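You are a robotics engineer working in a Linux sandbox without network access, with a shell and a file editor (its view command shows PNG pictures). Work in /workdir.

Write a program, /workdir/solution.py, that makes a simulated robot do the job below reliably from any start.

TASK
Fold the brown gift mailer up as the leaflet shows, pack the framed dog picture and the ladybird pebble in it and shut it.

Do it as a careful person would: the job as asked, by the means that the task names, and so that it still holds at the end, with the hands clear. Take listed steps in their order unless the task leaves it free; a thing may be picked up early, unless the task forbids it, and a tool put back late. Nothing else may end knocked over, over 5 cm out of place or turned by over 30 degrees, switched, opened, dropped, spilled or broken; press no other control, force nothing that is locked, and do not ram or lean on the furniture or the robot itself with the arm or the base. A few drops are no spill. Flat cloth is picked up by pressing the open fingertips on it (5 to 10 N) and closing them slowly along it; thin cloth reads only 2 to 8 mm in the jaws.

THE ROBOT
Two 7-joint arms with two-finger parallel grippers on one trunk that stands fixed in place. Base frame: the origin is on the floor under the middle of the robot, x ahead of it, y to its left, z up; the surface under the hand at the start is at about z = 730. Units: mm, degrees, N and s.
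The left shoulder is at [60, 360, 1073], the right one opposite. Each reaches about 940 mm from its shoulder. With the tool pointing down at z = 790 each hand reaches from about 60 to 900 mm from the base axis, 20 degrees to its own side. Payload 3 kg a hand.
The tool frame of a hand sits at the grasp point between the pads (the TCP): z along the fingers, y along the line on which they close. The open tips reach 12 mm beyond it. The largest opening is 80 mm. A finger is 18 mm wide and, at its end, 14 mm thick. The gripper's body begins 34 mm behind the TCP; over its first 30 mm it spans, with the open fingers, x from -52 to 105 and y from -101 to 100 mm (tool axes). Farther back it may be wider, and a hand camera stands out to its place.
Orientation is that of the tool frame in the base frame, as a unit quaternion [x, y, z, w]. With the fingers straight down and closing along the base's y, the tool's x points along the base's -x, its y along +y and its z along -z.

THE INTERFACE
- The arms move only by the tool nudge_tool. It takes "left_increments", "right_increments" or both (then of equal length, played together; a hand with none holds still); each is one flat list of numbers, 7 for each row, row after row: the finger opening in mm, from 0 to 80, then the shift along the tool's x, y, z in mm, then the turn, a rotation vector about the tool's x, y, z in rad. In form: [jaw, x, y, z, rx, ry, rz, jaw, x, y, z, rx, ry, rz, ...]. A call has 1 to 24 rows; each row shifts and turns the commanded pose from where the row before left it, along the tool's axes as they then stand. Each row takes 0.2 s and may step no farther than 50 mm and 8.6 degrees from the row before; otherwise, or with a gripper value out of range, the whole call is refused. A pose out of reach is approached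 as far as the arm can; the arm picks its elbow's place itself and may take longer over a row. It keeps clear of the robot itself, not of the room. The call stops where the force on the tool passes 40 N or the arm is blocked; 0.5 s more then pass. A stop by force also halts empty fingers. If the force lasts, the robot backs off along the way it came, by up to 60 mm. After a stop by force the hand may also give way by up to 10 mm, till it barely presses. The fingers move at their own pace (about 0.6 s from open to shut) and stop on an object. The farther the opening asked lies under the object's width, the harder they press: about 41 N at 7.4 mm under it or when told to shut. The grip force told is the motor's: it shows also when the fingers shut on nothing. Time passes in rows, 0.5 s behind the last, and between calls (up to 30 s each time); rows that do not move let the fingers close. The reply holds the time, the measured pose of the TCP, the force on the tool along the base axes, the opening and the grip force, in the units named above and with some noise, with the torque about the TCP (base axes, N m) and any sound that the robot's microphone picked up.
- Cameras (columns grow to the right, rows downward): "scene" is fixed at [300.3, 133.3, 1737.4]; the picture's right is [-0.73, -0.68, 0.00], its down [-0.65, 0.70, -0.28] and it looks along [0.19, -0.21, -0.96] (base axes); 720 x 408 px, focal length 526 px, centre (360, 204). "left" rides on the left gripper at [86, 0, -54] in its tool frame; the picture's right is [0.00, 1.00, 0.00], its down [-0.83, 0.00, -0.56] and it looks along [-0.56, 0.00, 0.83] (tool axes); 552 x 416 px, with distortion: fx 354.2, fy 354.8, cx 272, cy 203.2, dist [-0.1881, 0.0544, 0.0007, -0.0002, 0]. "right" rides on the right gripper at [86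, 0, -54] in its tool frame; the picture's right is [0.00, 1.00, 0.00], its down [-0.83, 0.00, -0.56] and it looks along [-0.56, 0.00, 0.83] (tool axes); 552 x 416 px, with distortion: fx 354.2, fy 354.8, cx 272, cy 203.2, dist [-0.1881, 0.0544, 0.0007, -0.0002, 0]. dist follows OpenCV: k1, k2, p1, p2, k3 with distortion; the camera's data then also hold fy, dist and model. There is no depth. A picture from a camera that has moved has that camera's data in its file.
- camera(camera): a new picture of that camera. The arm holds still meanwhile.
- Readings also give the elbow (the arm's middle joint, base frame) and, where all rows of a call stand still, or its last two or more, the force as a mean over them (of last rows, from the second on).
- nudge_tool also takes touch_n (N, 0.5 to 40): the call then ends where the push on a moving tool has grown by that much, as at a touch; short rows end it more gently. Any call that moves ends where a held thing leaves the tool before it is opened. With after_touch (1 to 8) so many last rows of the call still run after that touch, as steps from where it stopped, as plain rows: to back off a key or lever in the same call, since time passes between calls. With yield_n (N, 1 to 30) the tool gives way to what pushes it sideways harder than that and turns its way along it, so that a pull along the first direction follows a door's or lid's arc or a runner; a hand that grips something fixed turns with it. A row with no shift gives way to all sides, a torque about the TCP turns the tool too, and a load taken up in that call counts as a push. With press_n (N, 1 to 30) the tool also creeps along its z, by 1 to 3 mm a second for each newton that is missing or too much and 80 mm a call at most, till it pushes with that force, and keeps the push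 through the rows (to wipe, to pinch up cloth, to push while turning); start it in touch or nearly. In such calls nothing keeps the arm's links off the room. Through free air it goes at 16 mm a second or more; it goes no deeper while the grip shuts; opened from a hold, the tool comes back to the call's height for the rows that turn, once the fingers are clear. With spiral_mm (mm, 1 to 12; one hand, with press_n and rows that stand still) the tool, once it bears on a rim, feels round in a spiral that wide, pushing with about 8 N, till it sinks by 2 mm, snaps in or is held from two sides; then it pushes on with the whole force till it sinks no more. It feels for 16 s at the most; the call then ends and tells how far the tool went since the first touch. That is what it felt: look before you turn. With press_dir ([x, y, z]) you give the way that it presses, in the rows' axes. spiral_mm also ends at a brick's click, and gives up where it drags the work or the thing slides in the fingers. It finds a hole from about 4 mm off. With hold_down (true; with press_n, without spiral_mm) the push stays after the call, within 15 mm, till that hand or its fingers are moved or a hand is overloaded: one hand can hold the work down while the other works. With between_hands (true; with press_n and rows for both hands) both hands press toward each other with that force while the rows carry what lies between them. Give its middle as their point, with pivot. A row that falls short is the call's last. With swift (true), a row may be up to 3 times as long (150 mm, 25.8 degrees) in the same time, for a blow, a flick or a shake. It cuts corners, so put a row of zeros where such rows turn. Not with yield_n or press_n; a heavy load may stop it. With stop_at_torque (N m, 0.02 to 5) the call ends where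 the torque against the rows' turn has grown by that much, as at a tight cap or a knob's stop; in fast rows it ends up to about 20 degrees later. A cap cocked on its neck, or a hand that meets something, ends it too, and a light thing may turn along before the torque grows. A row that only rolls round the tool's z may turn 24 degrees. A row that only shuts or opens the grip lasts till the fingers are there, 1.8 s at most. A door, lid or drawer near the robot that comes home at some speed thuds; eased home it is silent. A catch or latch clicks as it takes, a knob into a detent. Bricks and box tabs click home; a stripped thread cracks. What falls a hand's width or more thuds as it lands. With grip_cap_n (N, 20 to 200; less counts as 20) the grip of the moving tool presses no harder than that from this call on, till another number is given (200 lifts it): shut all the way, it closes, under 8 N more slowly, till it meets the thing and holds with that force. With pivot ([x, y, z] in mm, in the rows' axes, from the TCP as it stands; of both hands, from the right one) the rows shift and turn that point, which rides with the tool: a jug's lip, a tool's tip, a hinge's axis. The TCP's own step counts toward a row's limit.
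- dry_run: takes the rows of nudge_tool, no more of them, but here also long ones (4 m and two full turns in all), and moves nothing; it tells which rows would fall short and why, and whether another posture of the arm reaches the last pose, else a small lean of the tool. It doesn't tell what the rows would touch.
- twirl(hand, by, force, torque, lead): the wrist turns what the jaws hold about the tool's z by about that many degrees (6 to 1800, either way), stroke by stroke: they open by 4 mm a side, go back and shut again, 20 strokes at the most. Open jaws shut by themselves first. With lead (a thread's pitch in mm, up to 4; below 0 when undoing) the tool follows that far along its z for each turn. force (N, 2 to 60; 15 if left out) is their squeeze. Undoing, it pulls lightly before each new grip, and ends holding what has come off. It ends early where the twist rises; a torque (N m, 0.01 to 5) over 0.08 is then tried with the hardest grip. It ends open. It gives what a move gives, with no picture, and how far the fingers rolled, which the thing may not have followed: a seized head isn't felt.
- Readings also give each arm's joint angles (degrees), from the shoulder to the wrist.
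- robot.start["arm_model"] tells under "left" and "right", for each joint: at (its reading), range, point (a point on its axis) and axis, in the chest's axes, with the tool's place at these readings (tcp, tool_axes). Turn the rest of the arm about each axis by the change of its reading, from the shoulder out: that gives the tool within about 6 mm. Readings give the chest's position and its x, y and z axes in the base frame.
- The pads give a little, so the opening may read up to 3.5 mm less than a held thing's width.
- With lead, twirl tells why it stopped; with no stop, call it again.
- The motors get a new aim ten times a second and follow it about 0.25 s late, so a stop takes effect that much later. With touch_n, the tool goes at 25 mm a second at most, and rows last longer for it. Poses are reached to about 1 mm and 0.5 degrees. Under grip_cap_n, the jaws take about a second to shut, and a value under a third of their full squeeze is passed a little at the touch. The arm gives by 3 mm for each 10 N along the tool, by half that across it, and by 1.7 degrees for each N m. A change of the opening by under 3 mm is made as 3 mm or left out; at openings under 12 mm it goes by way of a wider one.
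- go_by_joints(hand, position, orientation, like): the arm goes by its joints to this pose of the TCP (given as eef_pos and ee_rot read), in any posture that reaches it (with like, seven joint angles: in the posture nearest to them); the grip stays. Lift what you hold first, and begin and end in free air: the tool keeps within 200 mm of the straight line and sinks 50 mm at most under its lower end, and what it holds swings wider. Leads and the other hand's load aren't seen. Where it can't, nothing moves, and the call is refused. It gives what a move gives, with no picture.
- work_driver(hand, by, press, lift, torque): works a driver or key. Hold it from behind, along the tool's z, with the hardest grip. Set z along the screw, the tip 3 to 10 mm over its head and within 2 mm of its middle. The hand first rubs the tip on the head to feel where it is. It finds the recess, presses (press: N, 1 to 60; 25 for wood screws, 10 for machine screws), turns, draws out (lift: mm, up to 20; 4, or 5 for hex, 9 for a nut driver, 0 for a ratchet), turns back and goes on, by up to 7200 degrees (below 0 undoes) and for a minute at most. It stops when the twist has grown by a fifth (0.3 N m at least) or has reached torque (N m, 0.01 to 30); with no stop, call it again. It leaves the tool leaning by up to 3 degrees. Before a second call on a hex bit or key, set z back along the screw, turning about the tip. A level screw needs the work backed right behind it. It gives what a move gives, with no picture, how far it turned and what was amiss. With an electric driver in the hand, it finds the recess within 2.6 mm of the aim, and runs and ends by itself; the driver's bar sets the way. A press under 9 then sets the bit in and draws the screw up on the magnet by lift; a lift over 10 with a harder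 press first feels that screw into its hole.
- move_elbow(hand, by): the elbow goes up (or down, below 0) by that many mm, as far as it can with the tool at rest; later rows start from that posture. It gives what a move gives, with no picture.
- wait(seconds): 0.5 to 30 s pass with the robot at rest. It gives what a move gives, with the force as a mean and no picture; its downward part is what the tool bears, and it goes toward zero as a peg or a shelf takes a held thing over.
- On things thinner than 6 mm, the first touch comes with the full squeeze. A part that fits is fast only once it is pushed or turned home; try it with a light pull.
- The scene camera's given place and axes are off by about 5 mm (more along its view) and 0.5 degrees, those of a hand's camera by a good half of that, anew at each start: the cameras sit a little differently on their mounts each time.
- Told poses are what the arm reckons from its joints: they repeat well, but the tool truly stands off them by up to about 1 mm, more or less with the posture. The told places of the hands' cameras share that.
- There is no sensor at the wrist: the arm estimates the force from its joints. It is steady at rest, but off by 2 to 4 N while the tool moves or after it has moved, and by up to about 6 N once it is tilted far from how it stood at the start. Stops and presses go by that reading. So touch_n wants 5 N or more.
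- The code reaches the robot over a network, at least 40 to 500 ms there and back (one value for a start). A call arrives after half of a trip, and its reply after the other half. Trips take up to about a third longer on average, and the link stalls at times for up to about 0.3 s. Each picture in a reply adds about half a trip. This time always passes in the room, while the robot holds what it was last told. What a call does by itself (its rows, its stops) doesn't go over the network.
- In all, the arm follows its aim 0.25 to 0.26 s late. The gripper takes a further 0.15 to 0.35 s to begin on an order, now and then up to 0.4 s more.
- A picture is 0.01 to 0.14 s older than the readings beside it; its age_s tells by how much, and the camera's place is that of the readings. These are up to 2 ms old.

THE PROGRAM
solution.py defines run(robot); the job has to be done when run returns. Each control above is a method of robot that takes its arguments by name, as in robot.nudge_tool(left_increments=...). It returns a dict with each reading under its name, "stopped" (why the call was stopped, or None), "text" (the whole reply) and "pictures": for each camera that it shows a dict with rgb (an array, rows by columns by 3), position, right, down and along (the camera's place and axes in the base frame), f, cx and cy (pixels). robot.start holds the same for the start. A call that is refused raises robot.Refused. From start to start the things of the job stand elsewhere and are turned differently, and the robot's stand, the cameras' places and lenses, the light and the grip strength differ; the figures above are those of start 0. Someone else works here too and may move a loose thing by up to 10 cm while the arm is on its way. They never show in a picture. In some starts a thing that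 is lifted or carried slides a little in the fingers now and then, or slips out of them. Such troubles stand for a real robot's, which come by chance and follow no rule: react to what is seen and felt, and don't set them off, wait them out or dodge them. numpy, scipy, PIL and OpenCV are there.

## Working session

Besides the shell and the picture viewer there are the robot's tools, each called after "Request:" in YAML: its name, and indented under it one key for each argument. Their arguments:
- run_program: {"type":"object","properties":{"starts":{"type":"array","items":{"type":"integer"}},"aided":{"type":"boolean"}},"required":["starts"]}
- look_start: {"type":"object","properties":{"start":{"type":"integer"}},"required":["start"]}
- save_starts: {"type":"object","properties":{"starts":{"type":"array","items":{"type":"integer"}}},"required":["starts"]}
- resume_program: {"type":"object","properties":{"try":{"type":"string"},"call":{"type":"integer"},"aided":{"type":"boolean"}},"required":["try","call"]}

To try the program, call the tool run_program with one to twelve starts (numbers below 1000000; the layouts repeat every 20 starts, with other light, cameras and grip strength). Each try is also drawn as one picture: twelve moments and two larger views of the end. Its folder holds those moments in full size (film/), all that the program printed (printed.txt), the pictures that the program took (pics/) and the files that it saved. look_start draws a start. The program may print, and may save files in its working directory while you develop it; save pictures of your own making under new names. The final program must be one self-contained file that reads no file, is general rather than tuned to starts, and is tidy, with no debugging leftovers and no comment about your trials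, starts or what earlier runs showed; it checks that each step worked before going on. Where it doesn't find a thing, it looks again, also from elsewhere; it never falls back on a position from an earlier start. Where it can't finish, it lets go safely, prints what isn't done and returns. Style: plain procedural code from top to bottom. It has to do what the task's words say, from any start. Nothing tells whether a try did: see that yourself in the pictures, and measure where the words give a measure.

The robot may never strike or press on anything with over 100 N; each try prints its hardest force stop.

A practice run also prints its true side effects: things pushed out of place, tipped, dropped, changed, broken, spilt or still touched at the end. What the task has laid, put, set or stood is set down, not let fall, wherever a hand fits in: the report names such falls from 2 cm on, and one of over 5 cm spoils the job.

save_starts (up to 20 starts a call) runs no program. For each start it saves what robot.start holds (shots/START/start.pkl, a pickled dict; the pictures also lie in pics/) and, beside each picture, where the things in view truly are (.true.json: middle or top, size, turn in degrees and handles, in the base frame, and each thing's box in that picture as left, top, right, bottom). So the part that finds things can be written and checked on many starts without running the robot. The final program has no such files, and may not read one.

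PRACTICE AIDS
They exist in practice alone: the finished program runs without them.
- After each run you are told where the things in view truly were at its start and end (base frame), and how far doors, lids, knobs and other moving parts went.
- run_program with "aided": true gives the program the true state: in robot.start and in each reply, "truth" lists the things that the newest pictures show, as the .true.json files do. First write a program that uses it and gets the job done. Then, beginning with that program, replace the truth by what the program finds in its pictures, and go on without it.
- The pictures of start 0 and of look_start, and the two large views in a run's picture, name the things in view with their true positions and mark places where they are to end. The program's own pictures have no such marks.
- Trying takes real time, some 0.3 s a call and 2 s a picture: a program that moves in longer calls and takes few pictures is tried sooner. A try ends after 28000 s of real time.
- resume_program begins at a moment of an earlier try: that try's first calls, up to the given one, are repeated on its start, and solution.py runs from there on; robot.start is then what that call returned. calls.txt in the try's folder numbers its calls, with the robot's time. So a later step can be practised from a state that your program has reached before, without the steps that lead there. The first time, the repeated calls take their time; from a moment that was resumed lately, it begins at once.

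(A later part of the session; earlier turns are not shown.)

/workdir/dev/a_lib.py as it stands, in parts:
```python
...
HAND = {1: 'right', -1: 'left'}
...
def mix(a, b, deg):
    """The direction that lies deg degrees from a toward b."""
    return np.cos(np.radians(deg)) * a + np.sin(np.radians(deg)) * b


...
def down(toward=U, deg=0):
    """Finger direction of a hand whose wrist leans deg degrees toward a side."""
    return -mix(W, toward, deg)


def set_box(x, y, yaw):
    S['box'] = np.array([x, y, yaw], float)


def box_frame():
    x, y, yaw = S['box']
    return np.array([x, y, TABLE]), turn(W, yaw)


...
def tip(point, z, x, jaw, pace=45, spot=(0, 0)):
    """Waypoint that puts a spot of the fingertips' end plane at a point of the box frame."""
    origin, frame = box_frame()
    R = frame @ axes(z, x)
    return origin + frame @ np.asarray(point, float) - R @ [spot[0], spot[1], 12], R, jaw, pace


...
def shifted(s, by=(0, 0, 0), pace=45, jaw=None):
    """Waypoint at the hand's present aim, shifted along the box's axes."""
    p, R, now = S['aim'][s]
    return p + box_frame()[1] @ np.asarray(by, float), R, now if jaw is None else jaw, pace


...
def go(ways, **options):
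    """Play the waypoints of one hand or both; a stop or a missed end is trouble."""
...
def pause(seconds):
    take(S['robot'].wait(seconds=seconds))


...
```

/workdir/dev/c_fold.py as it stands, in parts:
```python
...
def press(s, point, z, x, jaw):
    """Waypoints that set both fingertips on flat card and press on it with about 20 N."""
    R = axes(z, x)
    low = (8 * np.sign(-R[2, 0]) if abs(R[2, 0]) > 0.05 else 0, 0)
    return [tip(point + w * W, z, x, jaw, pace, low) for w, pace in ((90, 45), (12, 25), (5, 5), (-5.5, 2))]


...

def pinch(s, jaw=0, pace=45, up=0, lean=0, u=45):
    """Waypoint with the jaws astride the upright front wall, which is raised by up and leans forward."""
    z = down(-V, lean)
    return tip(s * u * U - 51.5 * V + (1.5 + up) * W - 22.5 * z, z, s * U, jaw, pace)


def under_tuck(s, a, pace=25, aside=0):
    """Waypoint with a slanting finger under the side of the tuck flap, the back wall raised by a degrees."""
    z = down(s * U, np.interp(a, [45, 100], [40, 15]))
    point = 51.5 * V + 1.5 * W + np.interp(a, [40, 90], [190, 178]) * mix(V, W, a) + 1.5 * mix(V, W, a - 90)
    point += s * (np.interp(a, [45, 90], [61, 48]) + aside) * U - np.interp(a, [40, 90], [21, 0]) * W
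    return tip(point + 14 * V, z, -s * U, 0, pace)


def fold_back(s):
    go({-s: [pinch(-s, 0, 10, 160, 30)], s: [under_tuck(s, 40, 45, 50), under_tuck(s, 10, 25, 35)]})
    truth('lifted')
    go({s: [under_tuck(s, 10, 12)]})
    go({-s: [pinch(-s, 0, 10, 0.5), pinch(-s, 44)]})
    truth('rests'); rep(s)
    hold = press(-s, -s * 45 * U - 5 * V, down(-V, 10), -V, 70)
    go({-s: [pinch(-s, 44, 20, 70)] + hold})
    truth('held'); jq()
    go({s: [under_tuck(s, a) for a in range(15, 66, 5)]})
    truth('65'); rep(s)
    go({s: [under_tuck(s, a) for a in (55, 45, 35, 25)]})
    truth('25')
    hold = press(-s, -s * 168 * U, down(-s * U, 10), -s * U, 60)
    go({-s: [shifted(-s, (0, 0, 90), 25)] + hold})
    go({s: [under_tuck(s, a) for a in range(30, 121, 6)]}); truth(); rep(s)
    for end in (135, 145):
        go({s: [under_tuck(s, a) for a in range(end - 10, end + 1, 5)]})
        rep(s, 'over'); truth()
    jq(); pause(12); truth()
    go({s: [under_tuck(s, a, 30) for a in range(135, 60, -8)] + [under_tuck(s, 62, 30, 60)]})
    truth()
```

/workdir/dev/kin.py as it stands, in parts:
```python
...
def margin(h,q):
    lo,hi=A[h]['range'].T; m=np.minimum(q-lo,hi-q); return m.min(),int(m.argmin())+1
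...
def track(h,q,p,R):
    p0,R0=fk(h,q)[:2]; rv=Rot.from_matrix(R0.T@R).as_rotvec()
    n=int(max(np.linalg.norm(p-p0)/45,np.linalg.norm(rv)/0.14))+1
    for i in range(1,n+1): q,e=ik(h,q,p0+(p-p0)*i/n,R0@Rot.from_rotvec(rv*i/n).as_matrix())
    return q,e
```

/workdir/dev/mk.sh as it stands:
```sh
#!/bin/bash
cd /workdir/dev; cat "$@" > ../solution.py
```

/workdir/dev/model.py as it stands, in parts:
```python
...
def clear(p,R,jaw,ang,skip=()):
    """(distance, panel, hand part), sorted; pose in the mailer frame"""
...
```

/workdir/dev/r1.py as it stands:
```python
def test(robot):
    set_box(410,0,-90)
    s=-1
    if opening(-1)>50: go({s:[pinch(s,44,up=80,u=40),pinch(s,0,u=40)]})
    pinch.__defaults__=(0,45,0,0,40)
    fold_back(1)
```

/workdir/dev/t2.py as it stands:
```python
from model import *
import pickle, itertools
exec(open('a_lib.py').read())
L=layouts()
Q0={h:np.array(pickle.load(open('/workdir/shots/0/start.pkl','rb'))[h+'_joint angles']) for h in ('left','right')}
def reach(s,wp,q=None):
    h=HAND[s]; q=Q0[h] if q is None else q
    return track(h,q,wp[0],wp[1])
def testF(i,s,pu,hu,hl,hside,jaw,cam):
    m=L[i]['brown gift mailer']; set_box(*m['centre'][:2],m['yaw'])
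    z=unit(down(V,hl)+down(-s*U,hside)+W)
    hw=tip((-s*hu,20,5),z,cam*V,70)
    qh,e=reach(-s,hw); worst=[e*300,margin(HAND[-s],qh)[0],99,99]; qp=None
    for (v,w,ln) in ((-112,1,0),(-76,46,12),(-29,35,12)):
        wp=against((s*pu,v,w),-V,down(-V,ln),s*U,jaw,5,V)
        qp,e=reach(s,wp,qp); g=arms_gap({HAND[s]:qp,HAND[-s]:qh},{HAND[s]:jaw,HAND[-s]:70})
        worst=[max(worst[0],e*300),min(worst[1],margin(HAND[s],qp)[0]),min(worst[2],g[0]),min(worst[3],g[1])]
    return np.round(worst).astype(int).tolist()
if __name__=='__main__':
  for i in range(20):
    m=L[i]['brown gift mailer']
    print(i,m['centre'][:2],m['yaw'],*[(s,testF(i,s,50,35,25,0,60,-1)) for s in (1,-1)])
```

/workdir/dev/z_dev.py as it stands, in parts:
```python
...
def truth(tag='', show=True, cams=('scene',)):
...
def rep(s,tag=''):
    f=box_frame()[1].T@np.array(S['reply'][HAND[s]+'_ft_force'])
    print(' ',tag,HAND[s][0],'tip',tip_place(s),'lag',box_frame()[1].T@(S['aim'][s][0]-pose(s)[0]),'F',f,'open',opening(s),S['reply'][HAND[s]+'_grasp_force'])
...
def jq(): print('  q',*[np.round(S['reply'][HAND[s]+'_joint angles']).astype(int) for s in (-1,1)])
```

Request:
resume_program:
  try: "016_start13"
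  call: 16
  aided: true

```text
start 13: the program ran to its end; ended at 98 s after 24 calls; force stops 0; side effects: gift box left inner is still touched; picture: runs/025_start13/film.png
truly, at the start (base frame, mm): brown gift mailer middle [452.0, -41.0, 731.0], turned -94.0 degrees; framed dog picture middle [523.0, -290.0, 738.0], turned -141.0 degrees; brown gift mailer inside top [456.0, -41.0, 733.0], turned -94.0 degrees; ladybird pebble middle [536.0, 242.0, 740.0], turned -96.0 degrees; brown gift mailer right inner wall middle [438.0, -218.0, 731.0], turned to -0.0 degrees (shut 90.0, open 0.0); brown gift mailer left lid wing middle [619.0, 40.0, 731.0], turned to 0.0 degrees (shut 90.0, open 0.0); brown gift mailer right wall top middle [441.0, -187.0, 731.0], turned to -0.0 degrees (shut 90.0, open 0.0); brown gift mailer left back ear middle [539.0, 55.0, 731.0], turned to 0.0 degrees (shut 90.0, open 0.0); brown gift mailer right outer wall middle [443.0, -154.0, 731.0], turned to -0.0 degrees (shut 90.0, open 0.0); brown gift mailer right back ear middle [523.0, -149.0, 731.0], turned to 0.0 degrees (shut 90.0, open 0.0); brown gift mailer left inner wall middle [465.0, 136.0, 731.0], turned to -0.0 degrees (shut 90.0, open 0.0); brown gift mailer left wall top middle [463.0, 104.0, 731.0], turned to -0.0 degrees (shut 90.0, open 0.0); brown gift mailer left outer wall middle [460.0, 72.0, 731.0], turned to -0.0 degrees (shut 90.0, open 0.0); brown gift mailer right lid wing middle [605.0, -146.0, 731.0], turned to 0.0 degrees (shut 90.0, open 0.0); brown gift mailer right front ear middle [365.0, -137.0, 731.0], turned to -0.0 degrees (shut 90.0, open 0.0); mailer leaflet middle [871.0, 3.0, 863.0], turned -89.0 degrees
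truly, at the end (base frame, mm): brown gift mailer middle [410.0, 1.0, 732.0], turned -90.0 degrees; framed dog picture middle [523.0, -290.0, 738.0], turned -141.0 degrees; brown gift mailer inside top [414.0, 1.0, 733.0], turned -90.0 degrees; ladybird pebble middle [536.0, 242.0, 740.0], turned -96.0 degrees; brown gift mailer left wall top middle [410.0, 146.0, 731.0], turned to -0.6 degrees (shut 90.0, open 0.0); brown gift mailer left inner wall middle [410.0, 178.0, 731.0], turned to 0.7 degrees (shut 90.0, open 0.0); brown gift mailer left outer wall middle [410.0, 114.0, 732.0], turned to -0.0 degrees (shut 90.0, open 0.0); brown gift mailer left front ear middle [349.0, 103.0, 758.0], turned to 0.0 degrees (shut 90.0, open 0.0); brown gift mailer left back ear middle [490.0, 103.0, 732.0], turned to 0.1 degrees (shut 90.0, open 0.0); brown gift mailer right lid wing middle [571.0, -93.0, 732.0], turned to 1.3 degrees (shut 90.0, open 0.0); brown gift mailer front wall middle [349.0, 1.0, 759.0], turned to 69.8 degrees (shut 90.0, open 0.0); brown gift mailer left lid wing middle [571.0, 94.0, 732.0], turned to 0.1 degrees (shut 90.0, open 0.0); brown gift mailer right back ear middle [490.0, -102.0, 732.0], turned to 1.3 degrees (shut 90.0, open 0.0); brown gift mailer back wall middle [492.0, 1.0, 732.0], turned to -0.0 degrees (shut 90.0, open 0.0); brown gift mailer lid middle [571.0, 1.0, 732.0], turned to 0.2 degrees (shut 90.0, open 0.0); brown gift mailer tuck flap middle [646.0, 0.0, 732.0], turned to 0.1 degrees (shut 90.0, open 0.0)
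truly, parts that move: brown gift mailer right inner wall turns from 90 (shut) to 0 (open) degrees: -0 at the start, -0 to -0 on the way, 0 at the end; brown gift mailer left lid wing turns from 90 (shut) to 0 (open) degrees: 0 at the start, 0 to 0.1 on the way, 0.1 at the end; brown gift mailer right wall top turns from 90 (shut) to 0 (open) degrees: -0 at the start, -0 to 0.1 on the way, 0.1 at the end; brown gift mailer left back ear turns from 90 (shut) to 0 (open) degrees: 0 at the start, 0 to 0.1 on the way, 0.1 at the end; brown gift mailer right outer wall turns from 90 (shut) to 0 (open) degrees: -0 at the start, -0 to 0.8 on the way, 0.6 at the end; brown gift mailer right back ear turns from 90 (shut) to 0 (open) degrees: 0 at the start, 0 to 1.4 on the way, 1.3 at the end; brown gift mailer left inner wall turns from 90 (shut) to 0 (open) degrees: -0 at the start, -0 to 0.7 on the way, 0.7 at the end; brown gift mailer left wall top turns from 90 (shut) to 0 (open) degrees: -0 at the start, -0.6 to -0 on the way, -0.6 at the end
  lifted T ([405.0, 2.0, 869.0], -89.0, 25) front=35
  rests T ([410.0, 0.0, 732.0], -90.0, 0) front=70
   r tip [ 60.9 252.5  13.7] lag [ 0.1  0.4 -1.7] F [-0.7 -2.7 -1.2] open 0.0 23.7
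  held T ([410.0, 0.0, 731.0], -90.0, 0) front=70
  q [ 64  31 -16 143  17   1  34] [ 10  49  13 100  59  34  56]
  65 T ([410.0, 0.0, 731.0], -90.0, 0) front=70
   r tip [ 55.4 143.4 158.4] lag [-0.2  1.3 -1.3] F [ 0.6 -1.3 -1.2] open 0.0 23.0
  25 T ([410.0, 0.0, 731.0], -90.0, 0) front=70
   T ([410.0, 1.0, 732.0], -90.0, 0) front=70
   r tip [ 48.9 -23.4 157.2] lag [-0.9  1.2 -0.8] F [ 0.6 -0.1 -1.6] open 0.0 23.4
  over r tip [ 48.9 -59.9 129.5] lag [-0.9  0.6 -1.1] F [-1.  -1.2 -0.9] open 0.0 23.3
   T ([410.0, 1.0, 732.0], -90.0, 0) front=70
  over r tip [ 48.7 -80.  105.2] lag [-0.7  0.6 -0.4] F [ 0.3 -1.1 -1.4] open 0.0 23.7
   T ([410.0, 1.0, 732.0], -90.0, 0) front=70
  q [  13   26   20  151   42    0 -102] [ 34   5  20 157  49  10  96]
   T ([410.0, 1.0, 732.0], -90.0, 0) front=70
   T ([410.0, 1.0, 732.0], -90.0, 0) front=70
```

```bash
cd /workdir/dev; python3 - <<'E'
s=open('c_fold.py').read()
s=s.replace('''def pinch(s, jaw=0, pace=45, up=0, lean=0, u=45):''','''def pinch(s, jaw=0, pace=45, up=0, lean=0, back=0, u=45):''')
s=s.replace("return tip(s * u * U - 51.5 * V + (1.5 + up) * W","return tip(s * u * U + (back - 51.5) * V + (1.5 + up) * W")
s=s.replace('''    go({-s: [pinch(-s, 0, 10, 160, 30)], s: [under_tuck(s, 40, 45, 50), under_tuck(s, 10, 25, 35)]})
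    truth('lifted')
    go({s: [under_tuck(s, 10, 12)]})
    go({-s: [pinch(-s, 0, 10, 0.5), pinch(-s, 44)]})
    truth('rests'); rep(s)
''','''    go({s: [under_tuck(s, 40, 45, 50), under_tuck(s, 10, 25, 35)]})
    go({-s: [pinch(-s, 0, 20, 215, 25, 55)]})
    truth('lifted', cams=('scene', HAND[s]))
    go({s: [under_tuck(s, 10, 12)]})
    go({-s: [pinch(-s, 0, 15, 110, 5, 15), pinch(-s, 0, 15, 0.5), pinch(-s, 44)]})
    truth('rests', cams=('scene', HAND[s])); rep(s)
''')
open('c_fold.py','w').write(s)
s=open('r1.py').read().replace('(0,45,0,0,40)','(0,45,0,0,0,40)')
open('r1.py','w').write(s)
E
./mk.sh a_lib.py c_fold.py z_dev.py r1.py; python3 fake.py 13 410 0 -90
```

```text
  q [ 58  31 -14 143  -4   0  51] [ 10  49  12 100  59  34  56]
  q [  4  28  21 153   5  -4 -73] [ 35   5  18 157  49  10  95]
calls 15 {'left': array([  4.,  28.,  21., 153.,   5.,  -4., -73.]), 'right': array([ 14.,  16.,   7., 129.,  54.,  35.,  65.])}
```

Request:
resume_program:
  try: "016_start13"
  call: 16
  aided: true

```text
start 13: the program ran to its end; ended at 83 s after 21 calls; force stops 0; side effects: gift box left back ear is still touched; gift box left side is still touched; gift box left roll is still touched; gift box left inner is still touched; picture: runs/026_start13/film.png
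truly, at the start (base frame, mm): brown gift mailer middle [452.0, -41.0, 731.0], turned -94.0 degrees; framed dog picture middle [523.0, -290.0, 738.0], turned -141.0 degrees; brown gift mailer inside top [456.0, -41.0, 733.0], turned -94.0 degrees; ladybird pebble middle [536.0, 242.0, 740.0], turned -96.0 degrees; brown gift mailer right inner wall middle [438.0, -218.0, 731.0], turned to -0.0 degrees (shut 90.0, open 0.0); brown gift mailer left lid wing middle [619.0, 40.0, 731.0], turned to 0.0 degrees (shut 90.0, open 0.0); brown gift mailer right wall top middle [441.0, -187.0, 731.0], turned to -0.0 degrees (shut 90.0, open 0.0); brown gift mailer left back ear middle [539.0, 55.0, 731.0], turned to 0.0 degrees (shut 90.0, open 0.0); brown gift mailer right outer wall middle [443.0, -154.0, 731.0], turned to -0.0 degrees (shut 90.0, open 0.0); brown gift mailer right back ear middle [523.0, -149.0, 731.0], turned to 0.0 degrees (shut 90.0, open 0.0); brown gift mailer left inner wall middle [465.0, 136.0, 731.0], turned to -0.0 degrees (shut 90.0, open 0.0); brown gift mailer left wall top middle [463.0, 104.0, 731.0], turned to -0.0 degrees (shut 90.0, open 0.0); brown gift mailer left outer wall middle [460.0, 72.0, 731.0], turned to -0.0 degrees (shut 90.0, open 0.0); brown gift mailer right lid wing middle [605.0, -146.0, 731.0], turned to 0.0 degrees (shut 90.0, open 0.0); brown gift mailer right front ear middle [365.0, -137.0, 731.0], turned to -0.0 degrees (shut 90.0, open 0.0); mailer leaflet middle [871.0, 3.0, 863.0], turned -89.0 degrees
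truly, at the end (base frame, mm): brown gift mailer middle [417.0, 25.0, 732.0], turned -78.0 degrees; framed dog picture middle [523.0, -290.0, 738.0], turned -141.0 degrees; brown gift mailer inside top [421.0, 26.0, 733.0], turned -78.0 degrees; ladybird pebble middle [536.0, 242.0, 740.0], turned -96.0 degrees; brown gift mailer left outer wall middle [394.0, 135.0, 731.0], turned to -0.0 degrees (shut 90.0, open 0.0); brown gift mailer left back ear middle [474.0, 142.0, 731.0], turned to -0.0 degrees (shut 90.0, open 0.0); brown gift mailer left front ear middle [336.0, 112.0, 758.0], turned to 0.0 degrees (shut 90.0, open 0.0); brown gift mailer right front ear middle [379.0, -88.0, 758.0], turned to 0.0 degrees (shut 90.0, open 0.0); brown gift mailer left lid wing middle [555.0, 150.0, 732.0], turned to 0.0 degrees (shut 90.0, open 0.0); brown gift mailer back wall middle [497.0, 42.0, 732.0], turned to 0.0 degrees (shut 90.0, open 0.0); brown gift mailer front wall middle [357.0, 12.0, 759.0], turned to 69.3 degrees (shut 90.0, open 0.0); brown gift mailer right outer wall middle [441.0, -86.0, 732.0], turned to -0.0 degrees (shut 90.0, open 0.0); brown gift mailer right wall top middle [448.0, -118.0, 732.0], turned to 0.0 degrees (shut 90.0, open 0.0); brown gift mailer lid middle [574.0, 59.0, 732.0], turned to 0.1 degrees (shut 90.0, open 0.0); brown gift mailer right inner wall middle [454.0, -149.0, 732.0], turned to 0.0 degrees (shut 90.0, open 0.0); brown gift mailer right back ear middle [516.0, -59.0, 732.0], turned to 0.1 degrees (shut 90.0, open 0.0)
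truly, parts that move: brown gift mailer right inner wall turns from 90 (shut) to 0 (open) degrees: -0 at the start, -0 to -0 on the way, 0 at the end; brown gift mailer left lid wing turns from 90 (shut) to 0 (open) degrees: 0 at the start, 0 to 0 on the way, 0 at the end; brown gift mailer right wall top turns from 90 (shut) to 0 (open) degrees: -0 at the start, -0 to -0 on the way, 0 at the end; brown gift mailer left back ear turns from 90 (shut) to 0 (open) degrees: 0 at the start, 0 to 0.1 on the way, -0 at the end; brown gift mailer right outer wall turns from 90 (shut) to 0 (open) degrees: -0 at the start, -0 to 0.1 on the way, -0 at the end; brown gift mailer right back ear turns from 90 (shut) to 0 (open) degrees: 0 at the start, 0 to 0.1 on the way, 0.1 at the end; brown gift mailer left inner wall turns from 90 (shut) to 0 (open) degrees: -0 at the start, -0 to 0.4 on the way, 0.4 at the end; brown gift mailer left wall top turns from 90 (shut) to 0 (open) degrees: -0 at the start, -0.3 to 0.1 on the way, -0.3 at the end
  lifted T ([458.0, 2.0, 920.0], -89.0, 31) front=35
  rests T ([416.0, 24.0, 732.0], -78.0, 0) front=69
   r tip [ 61.3 252.2  14.1] lag [-0.3  0.7 -2.1] F [-0.7 -0.1  0.3] open 0.0 23.4
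  held T ([417.0, 25.0, 731.0], -78.0, 0) front=69
  q [ 71  32 -19 141  37   3  18] [ 10  49  13 100  59  34  56]
  65 T ([417.0, 25.0, 731.0], -78.0, 0) front=69
   r tip [ 55.7 143.5 158.7] lag [-0.5  1.2 -1.6] F [ 0.2 -1.3  0. ] open 0.0 24.0
  25 T ([417.0, 25.0, 731.0], -78.0, 0) front=69
   T ([417.0, 25.0, 732.0], -78.0, 0) front=69
   r tip [ 48.4 -22.7 156.6] lag [-0.4  0.6 -0.2] F [-1.1 -2.  -0.4] open 0.0 23.6
TROUBLE the right hand fell short ['test:295', 'fold_back:256']
['right hand out of reach, approached as far as the arm can: row 1 (row 1: the arm would meet the other arm; short by 6.0 mm and 0.0 degrees)']
   r tip [ 48.5 -30.8 151.7] lag [0. 0. 0.] F [ 0.3 -0.1 -0.9] open 0.0 23.5
[30.1, -0.6, 14.9, 153.1, 33.6, 19.4, 104.2]
   l tip [-160.1    1.1    4.2] lag [0. 0. 0.] F [ 1.8 -0.  21.2] open 60.5 2.0
[26.7, 24.8, 9.2, 147.8, 60.9, 5.0, -115.9]
   T ([417.0, 25.0, 732.0], -78.0, 0) front=69
```

```bash
cd /workdir/runs/026_start13; ls pics; python3 -c "
from PIL import Image
import glob
f=sorted(glob.glob('pics/*.png'))[:4]
c=Image.new('RGB',(1272,832))
for i,n in enumerate(f):
    a=Image.open(n); c.paste(a,(0 if 'scene' in n else 720,416*(i//2)))
c.save('/workdir/tmp/a.png')
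"
```

```text
027_scene.json
027_scene.png
028_right.json
028_right.png
032_scene.json
032_scene.png
033_right.json
033_right.png
037_scene.json
037_scene.png
039_scene.json
039_scene.png
041_scene.json
041_scene.png
047_scene.json
047_scene.png
049_scene.json
049_scene.png
```

View /workdir/tmp/a.png

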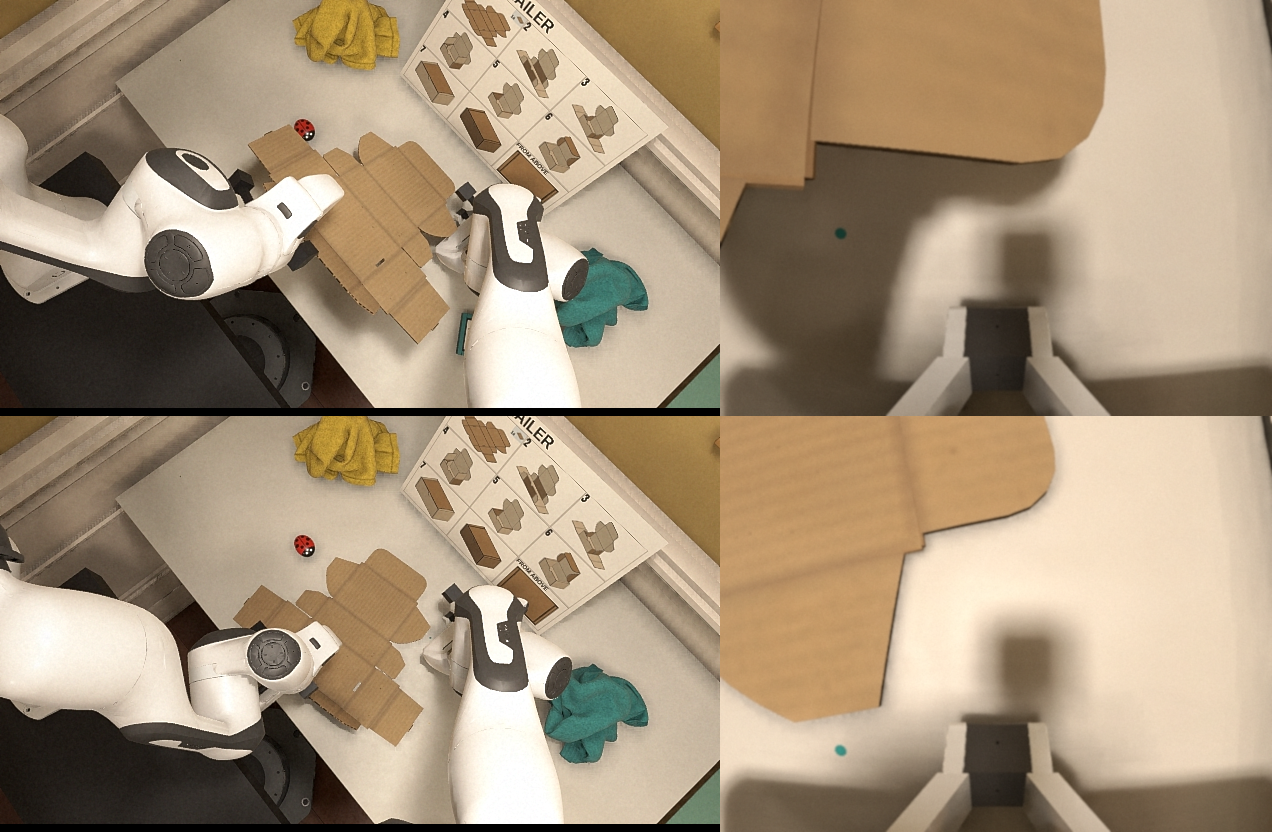

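```bash
cd /workdir/dev; python3 - <<'E'
s=open('c_fold.py').read()
i=s.index('def under_tuck')
s=s[:i]+'''def under_wing(s, a, pace=25, aside=0):
    """Waypoint with the shut fingers nearly level behind a lid wing, a degrees round the back crease."""
    z = down(mix(s * U, V, np.interp(a, [25, 70], [0, 15])), np.interp(a, [17, 45, 100, 130], [70, 85, 85, 75]))
    return tip(51.5 * V + 1.5 * W + 120 * mix(V, W, a) + s * (90 + aside) * U, z, W, 0, pace)


def fold_back(s):
    go({s: [under_wing(s, 60, 45, 70), under_wing(s, 17, 25, 50)]})
    go({-s: [pinch(-s, 0, 20, 215, 25, 32)]})
    go({s: [under_wing(s, 17, 15)]})
    truth('lifted', cams=('scene', HAND[s]))
    go({-s: [pinch(-s, 0, 15, *place) for place in ((180, 22, 31), (134, 15, 9), (58, 12, -3), (0.5, 12, 0))] + [pinch(-s, 60, lean=12)]})
    truth('rests', cams=('scene', HAND[s])); rep(s)
    hold = press(-s, -s * 45 * U - 5 * V, down(-V, 10), -V, 70)
    go({-s: [pinch(-s, 60, 20, 70, 12)] + hold})
    truth('held'); jq()
    go({s: [under_wing(s, a) for a in range(20, 61, 5)]})
    truth('60'); rep(s)
    go({s: [under_wing(s, a) for a in (50, 40, 30)]})
    truth('30')
    hold = press(-s, -s * 168 * U, down(-s * U, 10), -s * U, 60)
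    go({-s: [shifted(-s, (0, -30, 90), 25)] + hold})
    go({s: [under_wing(s, a) for a in range(36, 115, 6)]}); truth(); rep(s)
    for end in (125, 135):
        go({s: [under_wing(s, a) for a in range(end - 5, end + 1, 5)]})
        rep(s, 'over'); truth()
    jq(); pause(12); truth()
    go({s: [under_wing(s, a, 30) for a in range(128, 47, -10)] + [under_wing(s, 48, 30, 60)]})
    truth()


'''
open('c_fold.py','w').write(s)
E
./mk.sh a_lib.py c_fold.py z_dev.py r1.py; python3 fake.py 13 410 0 -90
```

```text
  q [ 53  31 -13 142 -27   1  69] [  4  44   7 116  90  64  22]
  q [  2  29  18 153 -17  -4 -56] [  3  26  10 144  84  72  11]
calls 15 {'left': array([  2.,  29.,  18., 153., -17.,  -4., -56.]), 'right': array([ -5.,  42.,   5., 118.,  79.,  85.,  20.])}
```

Request:
resume_program:
  try: "016_start13"
  call: 16
  aided: true

```text
start 13: the program ran to its end; ended at 100 s after 27 calls; force stops 0; side effects: gift box left inner is still touched; picture: runs/027_start13/film.png
truly, at the start (base frame, mm): brown gift mailer middle [452.0, -41.0, 731.0], turned -94.0 degrees; framed dog picture middle [523.0, -290.0, 738.0], turned -141.0 degrees; brown gift mailer inside top [456.0, -41.0, 733.0], turned -94.0 degrees; ladybird pebble middle [536.0, 242.0, 740.0], turned -96.0 degrees; brown gift mailer right inner wall middle [438.0, -218.0, 731.0], turned to -0.0 degrees (shut 90.0, open 0.0); brown gift mailer left lid wing middle [619.0, 40.0, 731.0], turned to 0.0 degrees (shut 90.0, open 0.0); brown gift mailer right wall top middle [441.0, -187.0, 731.0], turned to -0.0 degrees (shut 90.0, open 0.0); brown gift mailer left back ear middle [539.0, 55.0, 731.0], turned to 0.0 degrees (shut 90.0, open 0.0); brown gift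 mailer right outer wall middle [443.0, -154.0, 731.0], turned to -0.0 degrees (shut 90.0, open 0.0); brown gift mailer right back ear middle [523.0, -149.0, 731.0], turned to 0.0 degrees (shut 90.0, open 0.0); brown gift mailer left inner wall middle [465.0, 136.0, 731.0], turned to -0.0 degrees (shut 90.0, open 0.0); brown gift mailer left wall top middle [463.0, 104.0, 731.0], turned to -0.0 degrees (shut 90.0, open 0.0); brown gift mailer left outer wall middle [460.0, 72.0, 731.0], turned to -0.0 degrees (shut 90.0, open 0.0); brown gift mailer right lid wing middle [605.0, -146.0, 731.0], turned to 0.0 degrees (shut 90.0, open 0.0); brown gift mailer right front ear middle [365.0, -137.0, 731.0], turned to -0.0 degrees (shut 90.0, open 0.0); mailer leaflet middle [871.0, 3.0, 863.0], turned -89.0 degrees
truly, at the end (base frame, mm): brown gift mailer middle [394.0, 12.0, 732.0], turned -90.0 degrees; brown gift mailer inside top [398.0, 12.0, 733.0], turned -90.0 degrees; ladybird pebble middle [536.0, 242.0, 740.0], turned -96.0 degrees; brown gift mailer left wall top middle [395.0, 158.0, 731.0], turned to -0.8 degrees (shut 90.0, open 0.0); brown gift mailer left inner wall middle [395.0, 190.0, 731.0], turned to 1.0 degrees (shut 90.0, open 0.0); brown gift mailer left outer wall middle [395.0, 125.0, 731.0], turned to -0.0 degrees (shut 90.0, open 0.0); brown gift mailer left back ear middle [468.0, 114.0, 749.0], turned to 1.1 degrees (shut 90.0, open 0.0); brown gift mailer right lid wing middle [524.0, -79.0, 808.0], turned to 33.9 degrees (shut 90.0, open 0.0); brown gift mailer left front ear middle [336.0, 115.0, 759.0], turned to 0.0 degrees (shut 90.0, open 0.0); brown gift mailer right back ear middle [466.0, -91.0, 749.0], turned to 0.1 degrees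 (shut 90.0, open 0.0); brown gift mailer left lid wing middle [533.0, 104.0, 798.0], turned to -1.4 degrees (shut 90.0, open 0.0); brown gift mailer back wall middle [468.0, 11.0, 750.0], turned to 38.8 degrees (shut 90.0, open 0.0); brown gift mailer front wall middle [335.0, 12.0, 760.0], turned to 74.8 degrees (shut 90.0, open 0.0); brown gift mailer lid middle [531.0, 11.0, 798.0], turned to -2.0 degrees (shut 90.0, open 0.0); brown gift mailer right inner wall middle [392.0, -166.0, 732.0], turned to 0.1 degrees (shut 90.0, open 0.0); brown gift mailer right wall top middle [393.0, -134.0, 732.0], turned to 0.1 degrees (shut 90.0, open 0.0)
truly, parts that move: brown gift mailer right inner wall turns from 90 (shut) to 0 (open) degrees: -0 at the start, -0 to 0.1 on the way, 0.1 at the end; brown gift mailer left lid wing turns from 90 (shut) to 0 (open) degrees: 0 at the start, -8 to 0 on the way, -1.4 at the end; brown gift mailer right wall top turns from 90 (shut) to 0 (open) degrees: -0 at the start, -0 to 0.1 on the way, 0.1 at the end; brown gift mailer left back ear turns from 90 (shut) to 0 (open) degrees: 0 at the start, 0 to 1.1 on the way, 1.1 at the end; brown gift mailer right outer wall turns from 90 (shut) to 0 (open) degrees: -0 at the start, -0 to 0.2 on the way, 0.2 at the end; brown gift mailer right back ear turns from 90 (shut) to 0 (open) degrees: 0 at the start, 0 to 0.1 on the way, 0.1 at the end; brown gift mailer left inner wall turns from 90 (shut) to 0 (open) degrees: -0 at the start, -0 to 1 on the way, 1 at the end; brown gift mailer left wall top turns from 90 (shut) to 0 (open) degrees: -0 at the start, -0.8 to -0 on the way, -0.8 at the end
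  lifted T ([439.0, 0.0, 932.0], -90.0, 17) front=49
  rests T ([409.0, 1.0, 745.0], -90.0, 15) front=75 Rlidwing=3
   r tip [ 90.6 166.2  37.7] lag [-0.6  0.1 -1.1] F [ 0.1 -1.  -0.6] open 0.0 23.4
  held T ([409.0, 3.0, 731.0], -89.0, 0) back=17 front=75 lid=5 Rlidwing=25
  q [ 64  31 -16 143  13   1  37] [  3  44   8 116  89  63  22]
  60 T ([409.0, 3.0, 731.0], -89.0, 0) back=62 front=75 lid=7 Rlidwing=19
   r tip [ 91.  110.9 107.3] lag [-1.   0.6 -1.9] F [ 1.7 -0.8 -2.1] open 0.0 23.5
  30 T ([409.0, 2.0, 731.0], -89.0, 0) back=35 front=75 lid=2 Rlidwing=16
   T ([394.0, 12.0, 733.0], -90.0, 1) Llidwing=-6 lid=5 Rlidwing=32
   r tip [ 90.8   2.4 111.2] lag [-0.8  0.4 -0.1] F [ 0.4  2.  -1.4] open 0.0 23.6
  over r tip [ 90.5 -17.8  99.4] lag [-0.5  0.4  0.4] F [ 0.3 -1.3  1.9] open 0.0 23.4
   T ([393.0, 12.0, 732.0], -91.0, 0) Llidwing=-8 lid=6 Rlidwing=51
  over r tip [ 90.  -34.4  86.4] lag [-0.  1. -0.] F [2.  0.3 1.4] open 0.0 23.4
   T ([393.0, 12.0, 732.0], -91.0, 0) back=99 front=75 Llidwing=-2 lid=6 Rlidwing=61
  q [ 11  26  21 152  37  -1 -98] [  1  27  12 144  83  71  10]
   T ([393.0, 12.0, 732.0], -91.0, 0) back=99 front=75 Llidwing=-2 lid=5 Rlidwing=61
   T ([394.0, 12.0, 732.0], -90.0, 0) back=39 front=75 lid=-2 Rlidwing=34
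```

View /workdir/runs/027_start13/film.png

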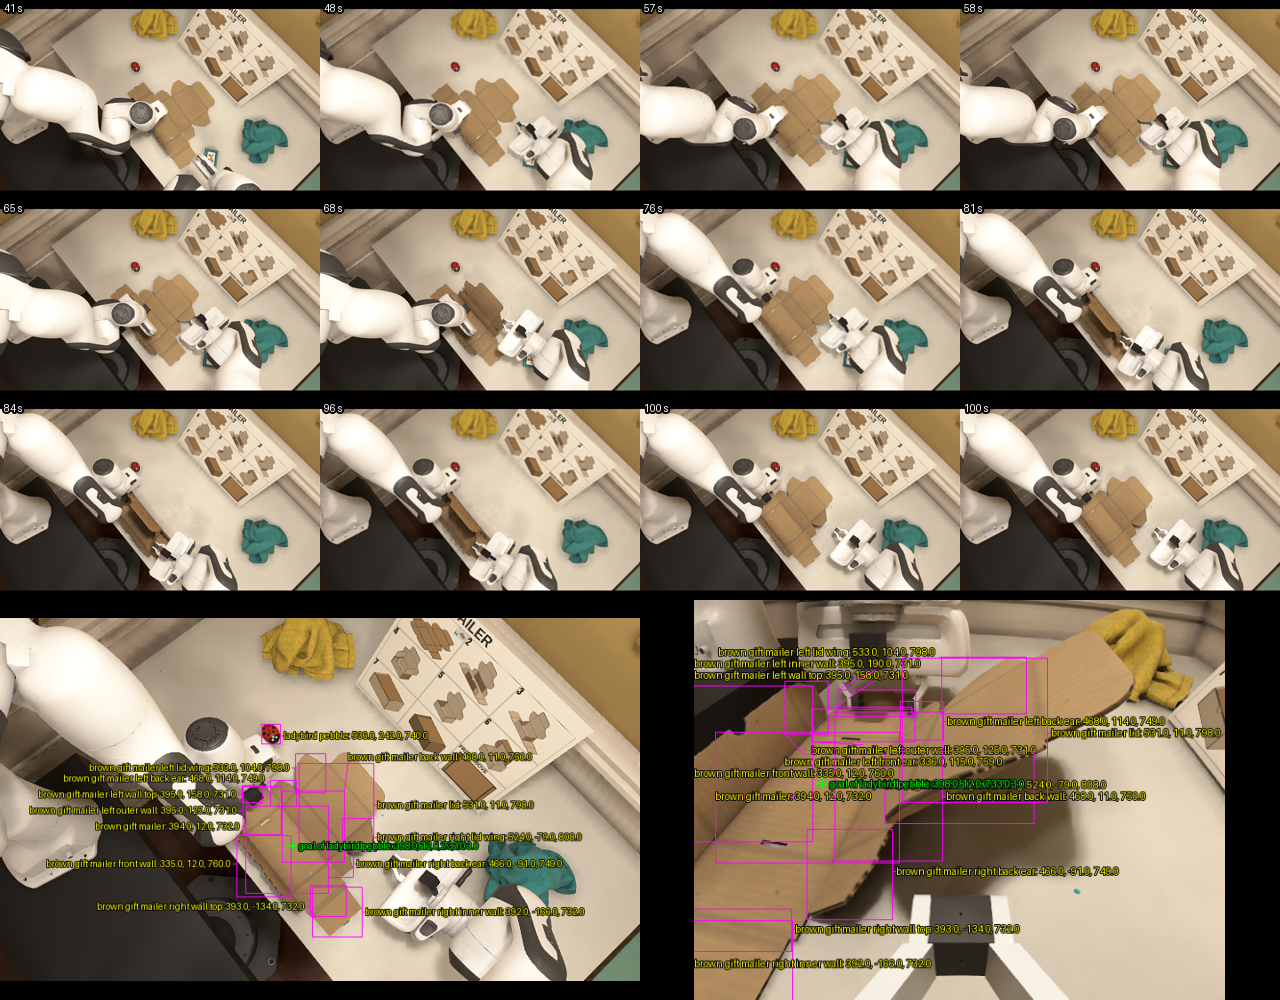

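```bash
cd /workdir/dev; python3 - <<'E'
s=open('c_fold.py').read()
i=s.index('def under_wing')
s=s[:i]+'''def on_tuck(s, crease, a, jaw=0, pace=50, aside=0):
    """Waypoint with the jaws astride the side of the tuck flap, the lid rising at a degrees from the back crease."""
    along = mix(V, W, a)
    z = -mix(s * U, along, 25)
    return tip(crease + 180 * along + s * 52 * U + (12 - aside) * z, z, along, jaw, pace)


def fold_back(s):
    front, back = -51.5 * V + 1.5 * W, 51.5 * V + 1.5 * W
    tilts = np.linspace(-19, 22, 16)
    creases = [211 * V + w * W - 180 * mix(V, W, t) for t, w in zip(tilts, np.linspace(125, 107.5, 16))]
    edges = [crease - 103 * mix(V, W, t) - front for crease, t in zip(creases, tilts)]
    carry = [pinch(-s, 0, 50, edge[2], lean, edge[1]) for edge, lean in zip(edges, np.linspace(25, 12, 16))]
    go({s: [on_tuck(s, creases[0], tilts[0], 80, 45, 70)]})
    go({-s: [carry[0][:3] + (15,)]})
    pause(2)
    truth('lifted', cams=('scene', HAND[s]))
    go({s: [on_tuck(s, creases[0], tilts[0], 80, 15), on_tuck(s, creases[0], tilts[0])]})
    rep(s, 'tuck')
    go({-s: carry[1:] + [pinch(-s, 60, lean=12)], s: [on_tuck(s, crease, t) for crease, t in zip(creases[1:], tilts[1:])]})
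    truth('rests'); rep(s)
    z = down(-V, 10)
    tilts = np.linspace(22, 0, 10)
    hold = [tip(front - s * 45 * U + 46 * mix(V, W, t) + 1.5 * W, z, -V, 70, 50, (8, 0)) for t in tilts]
    creases = [front + 103 * mix(V, W, t) for t in tilts]
    go({-s: [pinch(-s, 60, 20, 80, 12), tip((-s * 45, -9, 100), z, -V, 70), tip((-s * 45, -9, 30), z, -V, 70, 15)]})
    go({-s: hold + press(-s, -s * 45 * U - 5.5 * V, z, -V, 70)[3:],
        s: [on_tuck(s, crease, np.degrees(np.arcsin((107.5 - crease[2]) / 180))) for crease in creases]})
    truth('held'); jq(); rep(s)
    go({s: [on_tuck(s, back, a) for a in range(40, 76, 5)]})
    truth('75'); rep(s)
    go({s: [on_tuck(s, back, a) for a in range(70, 39, -5)]})
    hold = press(-s, -s * 175 * U, down(-s * U, 20), -s * U, 60)
    go({-s: [shifted(-s, (0, -10, 90), 25)] + hold})
    truth('40')
    go({s: [on_tuck(s, back, a) for a in range(45, 126, 5)]}); truth(); rep(s)
    for end in (135, 145):
        go({s: [on_tuck(s, back, a) for a in range(end - 5, end + 1, 5)]})
        rep(s, 'over'); truth()
    jq(); pause(12); truth()
    go({s: [on_tuck(s, back, a) for a in range(140, 79, -5)] + [on_tuck(s, back, 80, 80)]})
    go({s: [on_tuck(s, back, 80, 80, 20, 70)]})
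    truth()


'''
open('c_fold.py','w').write(s)
E
./mk.sh a_lib.py c_fold.py z_dev.py r1.py; python3 fake.py 13 410 0 -90; sed -i 's/z, along, jaw, pace)/z, -along, jaw, pace)/' c_fold.py;./mk.sh a_lib.py c_fold.py z_dev.py r1.py; python3 fake.py 13 410 0 -90
```

```text
TROUBLE the right hand fell short ['test:307', 'fold_back:243']
calls 2 {'left': array([ 33.,  23.,  10., 146., -19.,  12., -29.]), 'right': array([ 21.,  65., -28.,  84.,  81., 131., 117.])}
  q [ 46  31  -8 140 -44   3  83] [  3  48  10  98  69  78 -87]
  q [-21  37  25 148 -65  -5 -25] [ 115   37  -63  168  160   91 -207]
calls 16 {'left': array([-21.,  37.,  25., 148., -65.,  -5., -25.]), 'right': array([  83.,   33.,  -75.,  138.,   98.,   93., -134.])}call 2 ['run:294', 'test:307', 'fold_back:243'] {'right ik': (-135, 22, ''), 'right joint': (2, 17, 7), 'right table': (-3, 22, '')}
call 2 ['run:294', 'test:307', 'fold_back:243'] {'right table': (-3, 12, '')}
call 4 ['run:294', 'test:307', 'fold_back:247'] {'right table': (-1, 1, '')}
call 12 ['run:294', 'test:307', 'fold_back:265'] {'right joint': (2, 17, 7)}
call 13 ['run:294', 'test:307', 'fold_back:267'] {'right joint': (1, 1, 7)}
call 14 ['run:294', 'test:307', 'fold_back:267'] {'right ik': (-23, 2, ''), 'right joint': (2, 1, 7)}
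call 15 ['run:294', 'test:307', 'fold_back:270'] {'right joint': (3, 1, 5)}
```

```bash
cd /workdir/dev; cat kin.py | head -90; cat t4.py | head -40
```

```text
"""Offline arm kinematics, hand and mailer geometry."""
import numpy as np, pickle
from scipy.spatial.transform import Rotation as Rot
AM=pickle.load(open('/workdir/shots/0/start.pkl','rb'))['arm_model']
CH=np.array([0,0,1073.2])
A={h:{k:np.array(v,float) for k,v in AM[h].items()} for h in AM}
def _r(a,t):
    K=np.array([[0,-a[2],a[1]],[a[2],0,-a[0]],[-a[1],a[0],0]]); return np.eye(3)+np.sin(t)*K+(1-np.cos(t))*K@K
for h in A: A[h]['axis']/=np.linalg.norm(A[h]['axis'],axis=1)[:,None]
def fk(h,q):
    m=A[h]; R=np.eye(3); t=CH.copy(); pts=[]; axs=[]
    for i in range(7):
        p=R@m['point'][i]+t; a=R@m['axis'][i]; pts.append(p); axs.append(a)
        Ri=_r(a,np.radians(q[i]-m['at'][i])); t=Ri@(t-p)+p; R=Ri@R
    return R@m['tcp']+t, R@m['tool_axes'].T, np.array(pts), np.array(axs)
def ik(h,q,p,R,it=30):
    q=np.array(q,float); lo,hi=A[h]['range'].T
    for k in range(it):
        pc,Rc,pts,axs=fk(h,q)
        e=np.r_[(p-pc)/300,Rot.from_matrix(R@Rc.T).as_rotvec()]
        if np.linalg.norm(e)<2e-4: break
        J=np.vstack([np.cross(axs,pc-pts).T/300,axs.T])
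        w=np.ones(7)
        for _ in range(3):
            Jw=J*w; dq=w*(Jw.T@np.linalg.solve(Jw@Jw.T+1e-4*np.eye(6),e))
            qn=q+np.degrees(dq); bad=((qn<lo)|(qn>hi))&(w>0)
            if not bad.any(): break
            w[bad]=0
        s=min(1,0.3/max(1e-9,np.abs(dq).max()))
        q=np.clip(q+np.degrees(dq)*s,lo,hi)
    return q,np.linalg.norm(e)
def margin(h,q):
    lo,hi=A[h]['range'].T; m=np.minimum(q-lo,hi-q); return m.min(),int(m.argmin())+1
def seg(a,b,n): return a+(b-a)*np.linspace(0,1,n)[:,None]
def arm_spheres(h,q):
    p,R,pts,axs=fk(h,q)
    z=R[:,2]; y5=axs[5]*(1 if h=='right' else -1)
    n=np.cross(axs[4],axs[5]); wr=pts[4]+axs[4]*((pts[5]-pts[4])@axs[4]); f=axs[4]*np.sign((wr-pts[3])@axs[4])
    P=[seg(pts[0],pts[3],6),seg(pts[3]-60*axs[3],pts[3]+60*axs[3],3),seg(wr-330*f,wr-200*f,4),seg(wr-190*f+30*y5,wr-110*f+80*y5,3),seg(wr-110*f+80*y5,wr-50*f+85*y5,3),
       seg(wr-10*y5,wr+80*y5,4),seg(wr,p-207*z,3),seg(p-255*z,p-130*z,4)]
    r=[70,62,58,42,36,52,48,46]
    return np.vstack(P),np.concatenate([[x]*len(y) for x,y in zip(r,P)])
def hand_boxes(jaw):
    j=jaw/2
    B=[((0,0,-52),(23,102,17)),((0,0,-88),(28,101,22)),((-41,0,-63),(11,18,19)),((92,0,-66),(17,15,17)),((57,0,-84),(30,6,12)),((0,0,-180),(43,43,75))]
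    for s in (1,-1):
        B+=[((0,s*(j+7),3),(9,7,9)),((0,s*(j+12),-11),(10,8,5)),((0,s*(j+17),-25),(10.5,9.5,10))]
    return np.array([b[0] for b in B],float),np.array([b[1] for b in B],float)
NAMES=['body','body','block','camera','rod','wrist','tip+','fing+','fing+','tip-','fing-','fing-']
def hand_dist(P,p,R,jaw):
    c,s=hand_boxes(jaw); Q=(P-p)@R
    d=np.abs(Q[:,None,:]-c)-s
    D=np.linalg.norm(np.maximum(d,0),axis=2)+np.minimum(d.max(2),0)
    k=5; rr=np.hypot(Q[:,0],Q[:,1])-44; zz=np.abs(Q[:,2]+180)-75
    D[:,k]=np.hypot(np.maximum(rr,0),np.maximum(zz,0))+np.minimum(np.maximum(rr,zz),0)
    return D
def hand_points(p,R,jaw):
    c,s=hand_boxes(jaw); out=[]
    for k,(ci,si) in enumerate(zip(c,s)):
        if k==5:
            t=np.linspace(0,6.28,17); out.append(np.array([[44*np.cos(a),44*np.sin(a),z] for a in t for z in (-110,-140,-180,-220)])); continue
        g=np.stack(np.meshgrid(*[np.linspace(-x,x,max(2,int(x/7)+1)) for x in si]),-1).reshape(-1,3)
        out.append(ci+g[(np.abs(g)>=si-1e-6).sum(1)>=1])
    return p+np.vstack(out)@R.T
PARTS=['']
def arms_gap(qs,jaws):
    F={h:fk(h,qs[h]) for h in qs}; SP={h:arm_spheres(h,qs[h]) for h in qs}
    a,b=SP['left'],SP['right']
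    g=(np.linalg.norm(a[0][:,None]-b[0],axis=2)-a[1][:,None]-b[1]).min()
    for h,o in (('left','right'),('right','left')):
        g=min(g,25+(hand_dist(SP[o][0],F[h][0],F[h][1],jaws[h]).min(1)-SP[o][1]).min())
    D1=hand_dist(hand_points(F['left'][0],F['left'][1],jaws['left']),F['right'][0],F['right'][1],jaws['right']).min(0)
    D2=hand_dist(hand_points(F['right'][0],F['right'][1],jaws['right']),F['left'][0],F['left'][1],jaws['left']).min(0)
    global PARTS; PARTS[0]='L'+NAMES[D2.argmin()]+'-R'+NAMES[D1.argmin()]
    return g,min(D1.min(),D2.min())
def track(h,q,p,R):
    p0,R0=fk(h,q)[:2]; rv=Rot.from_matrix(R0.T@R).as_rotvec()
    n=int(max(np.linalg.norm(p-p0)/45,np.linalg.norm(rv)/0.14))+1
    for i in range(1,n+1): q,e=ik(h,q,p0+(p-p0)*i/n,R0@Rot.from_rotvec(rv*i/n).as_matrix())
    return q,e
from t2 import *
def testB(x,y,yaw,hu,hv,lf,ls,hj,pu=42,s=1):
    set_box(x,y,yaw)
    z=unit(down(-V,lf)+down(-s*U,ls)+W)
    qh,e=reach(-s,tip((-s*hu,hv,3),z,-V,hj)); worst=[e*300,margin(HAND[-s],qh)[0],99,99,99]; qp=None
    for a,ln in ((0,2),(30,12),(60,12)):
        wp=against((s*pu,51.5+209*np.cos(np.radians(a)),209*np.sin(np.radians(a))),V,down(V,ln),s*U,80,5,V)
        qp,e=reach(s,wp,qp); g=arms_gap({HAND[s]:qp,HAND[-s]:qh},{HAND[s]:80,HAND[-s]:hj})
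        worst=[max(worst[0],e*300),min(worst[1],margin(HAND[-s],qh)[0]),min(worst[2],margin(HAND[s],qp)[0]),min(worst[3],g[0]),min(worst[4],g[1])]
    return np.round(worst).astype(int).tolist()
for x in (380,480):
  for yaw in (-90,-105,-115,-125):
    print(x,yaw,[testB(x,0,yaw,*p) for p in ((30,-8,0,0,70),(10,-8,0,15,0),(45,-8,10,0,70))])
```

```bash
cd /workdir/dev; cat t2.py | head -20; cat > t5.py <<'E'
from t2 import *
import model
def tuck(s,crease,a,phi,sg,jaw=0):
    along=mix(V,W,a); z=-mix(s*U,along,phi)
    return tip(crease+180*along+s*52*U+12*z,z,sg*along,jaw)
for x,y in ((330,0),(410,0),(480,0),(410,60)):
  set_box(x,y,-90)
  print(x,y,'pinch', end=' ')
  for lean in (30,36,42):
    q,e=reach(-1,pinch(-1,0,45,150,lean,-15,40)); print(round(e*300),margin('left',q)[0].round(),q.round()[4:],end=' | ')
  print()
  for phi in (0,12,25):
    q=np.array([4,44,7,116,90,64,22.]); out=[]
    q,e=track('right',q,*tuck(1,np.array([51.5,0,0])*0+51.5*V+1.5*W,90,phi,1)[:2])
    for rng in ([(51.5,1.5,60),(51.5,1.5,36),(44,40,22),(31,135,0),(31,160,-8)],[(51.5,1.5,90),(51.5,1.5,120),(51.5,1.5,145)]):
      qq=q
      for v,w,a in rng:
        wp=tuck(1,v*V+w*W,a,phi,1); qq,e=track('right',qq,*wp[:2]); o,M=box_frame()
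        c=[d for d in model.clear(M.T@(wp[0]-o),M.T@wp[1],0,{'back':a,'front':75}) if not d[2].startswith(('tip','fing'))][0] if w<2 else ('',)
        out.append('%d:e%d m%d/%d %s'%(a,e*300,*margin('right',qq),' '.join(map(str,c))))
    print('  phi',phi,*out,sep=' | ')
E
python3 t5.py
```

```text
from model import *
import pickle, itertools
exec(open('a_lib.py').read())
L=layouts()
Q0={h:np.array(pickle.load(open('/workdir/shots/0/start.pkl','rb'))[h+'_joint angles']) for h in ('left','right')}
def reach(s,wp,q=None):
    h=HAND[s]; q=Q0[h] if q is None else q
    return track(h,q,wp[0],wp[1])
def testF(i,s,pu,hu,hl,hside,jaw,cam):
    m=L[i]['brown gift mailer']; set_box(*m['centre'][:2],m['yaw'])
    z=unit(down(V,hl)+down(-s*U,hside)+W)
    hw=tip((-s*hu,20,5),z,cam*V,70)
    qh,e=reach(-s,hw); worst=[e*300,margin(HAND[-s],qh)[0],99,99]; qp=None
    for (v,w,ln) in ((-112,1,0),(-76,46,12),(-29,35,12)):
        wp=against((s*pu,v,w),-V,down(-V,ln),s*U,jaw,5,V)
        qp,e=reach(s,wp,qp); g=arms_gap({HAND[s]:qp,HAND[-s]:qh},{HAND[s]:jaw,HAND[-s]:70})
        worst=[max(worst[0],e*300),min(worst[1],margin(HAND[s],qp)[0]),min(worst[2],g[0]),min(worst[3],g[1])]
    return np.round(worst).astype(int).tolist()
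if __name__=='__main__':
  for i in range(20):
330 0 pinch Traceback (most recent call last):
  File "/workdir/dev/t5.py", line 10, in <module>
    q,e=reach(-1,pinch(-1,0,45,150,lean,-15,40)); print(round(e*300),margin('left',q)[0].round(),q.round()[4:],end=' | ')
                 ^^^^^
NameError: name 'pinch' is not defined
```

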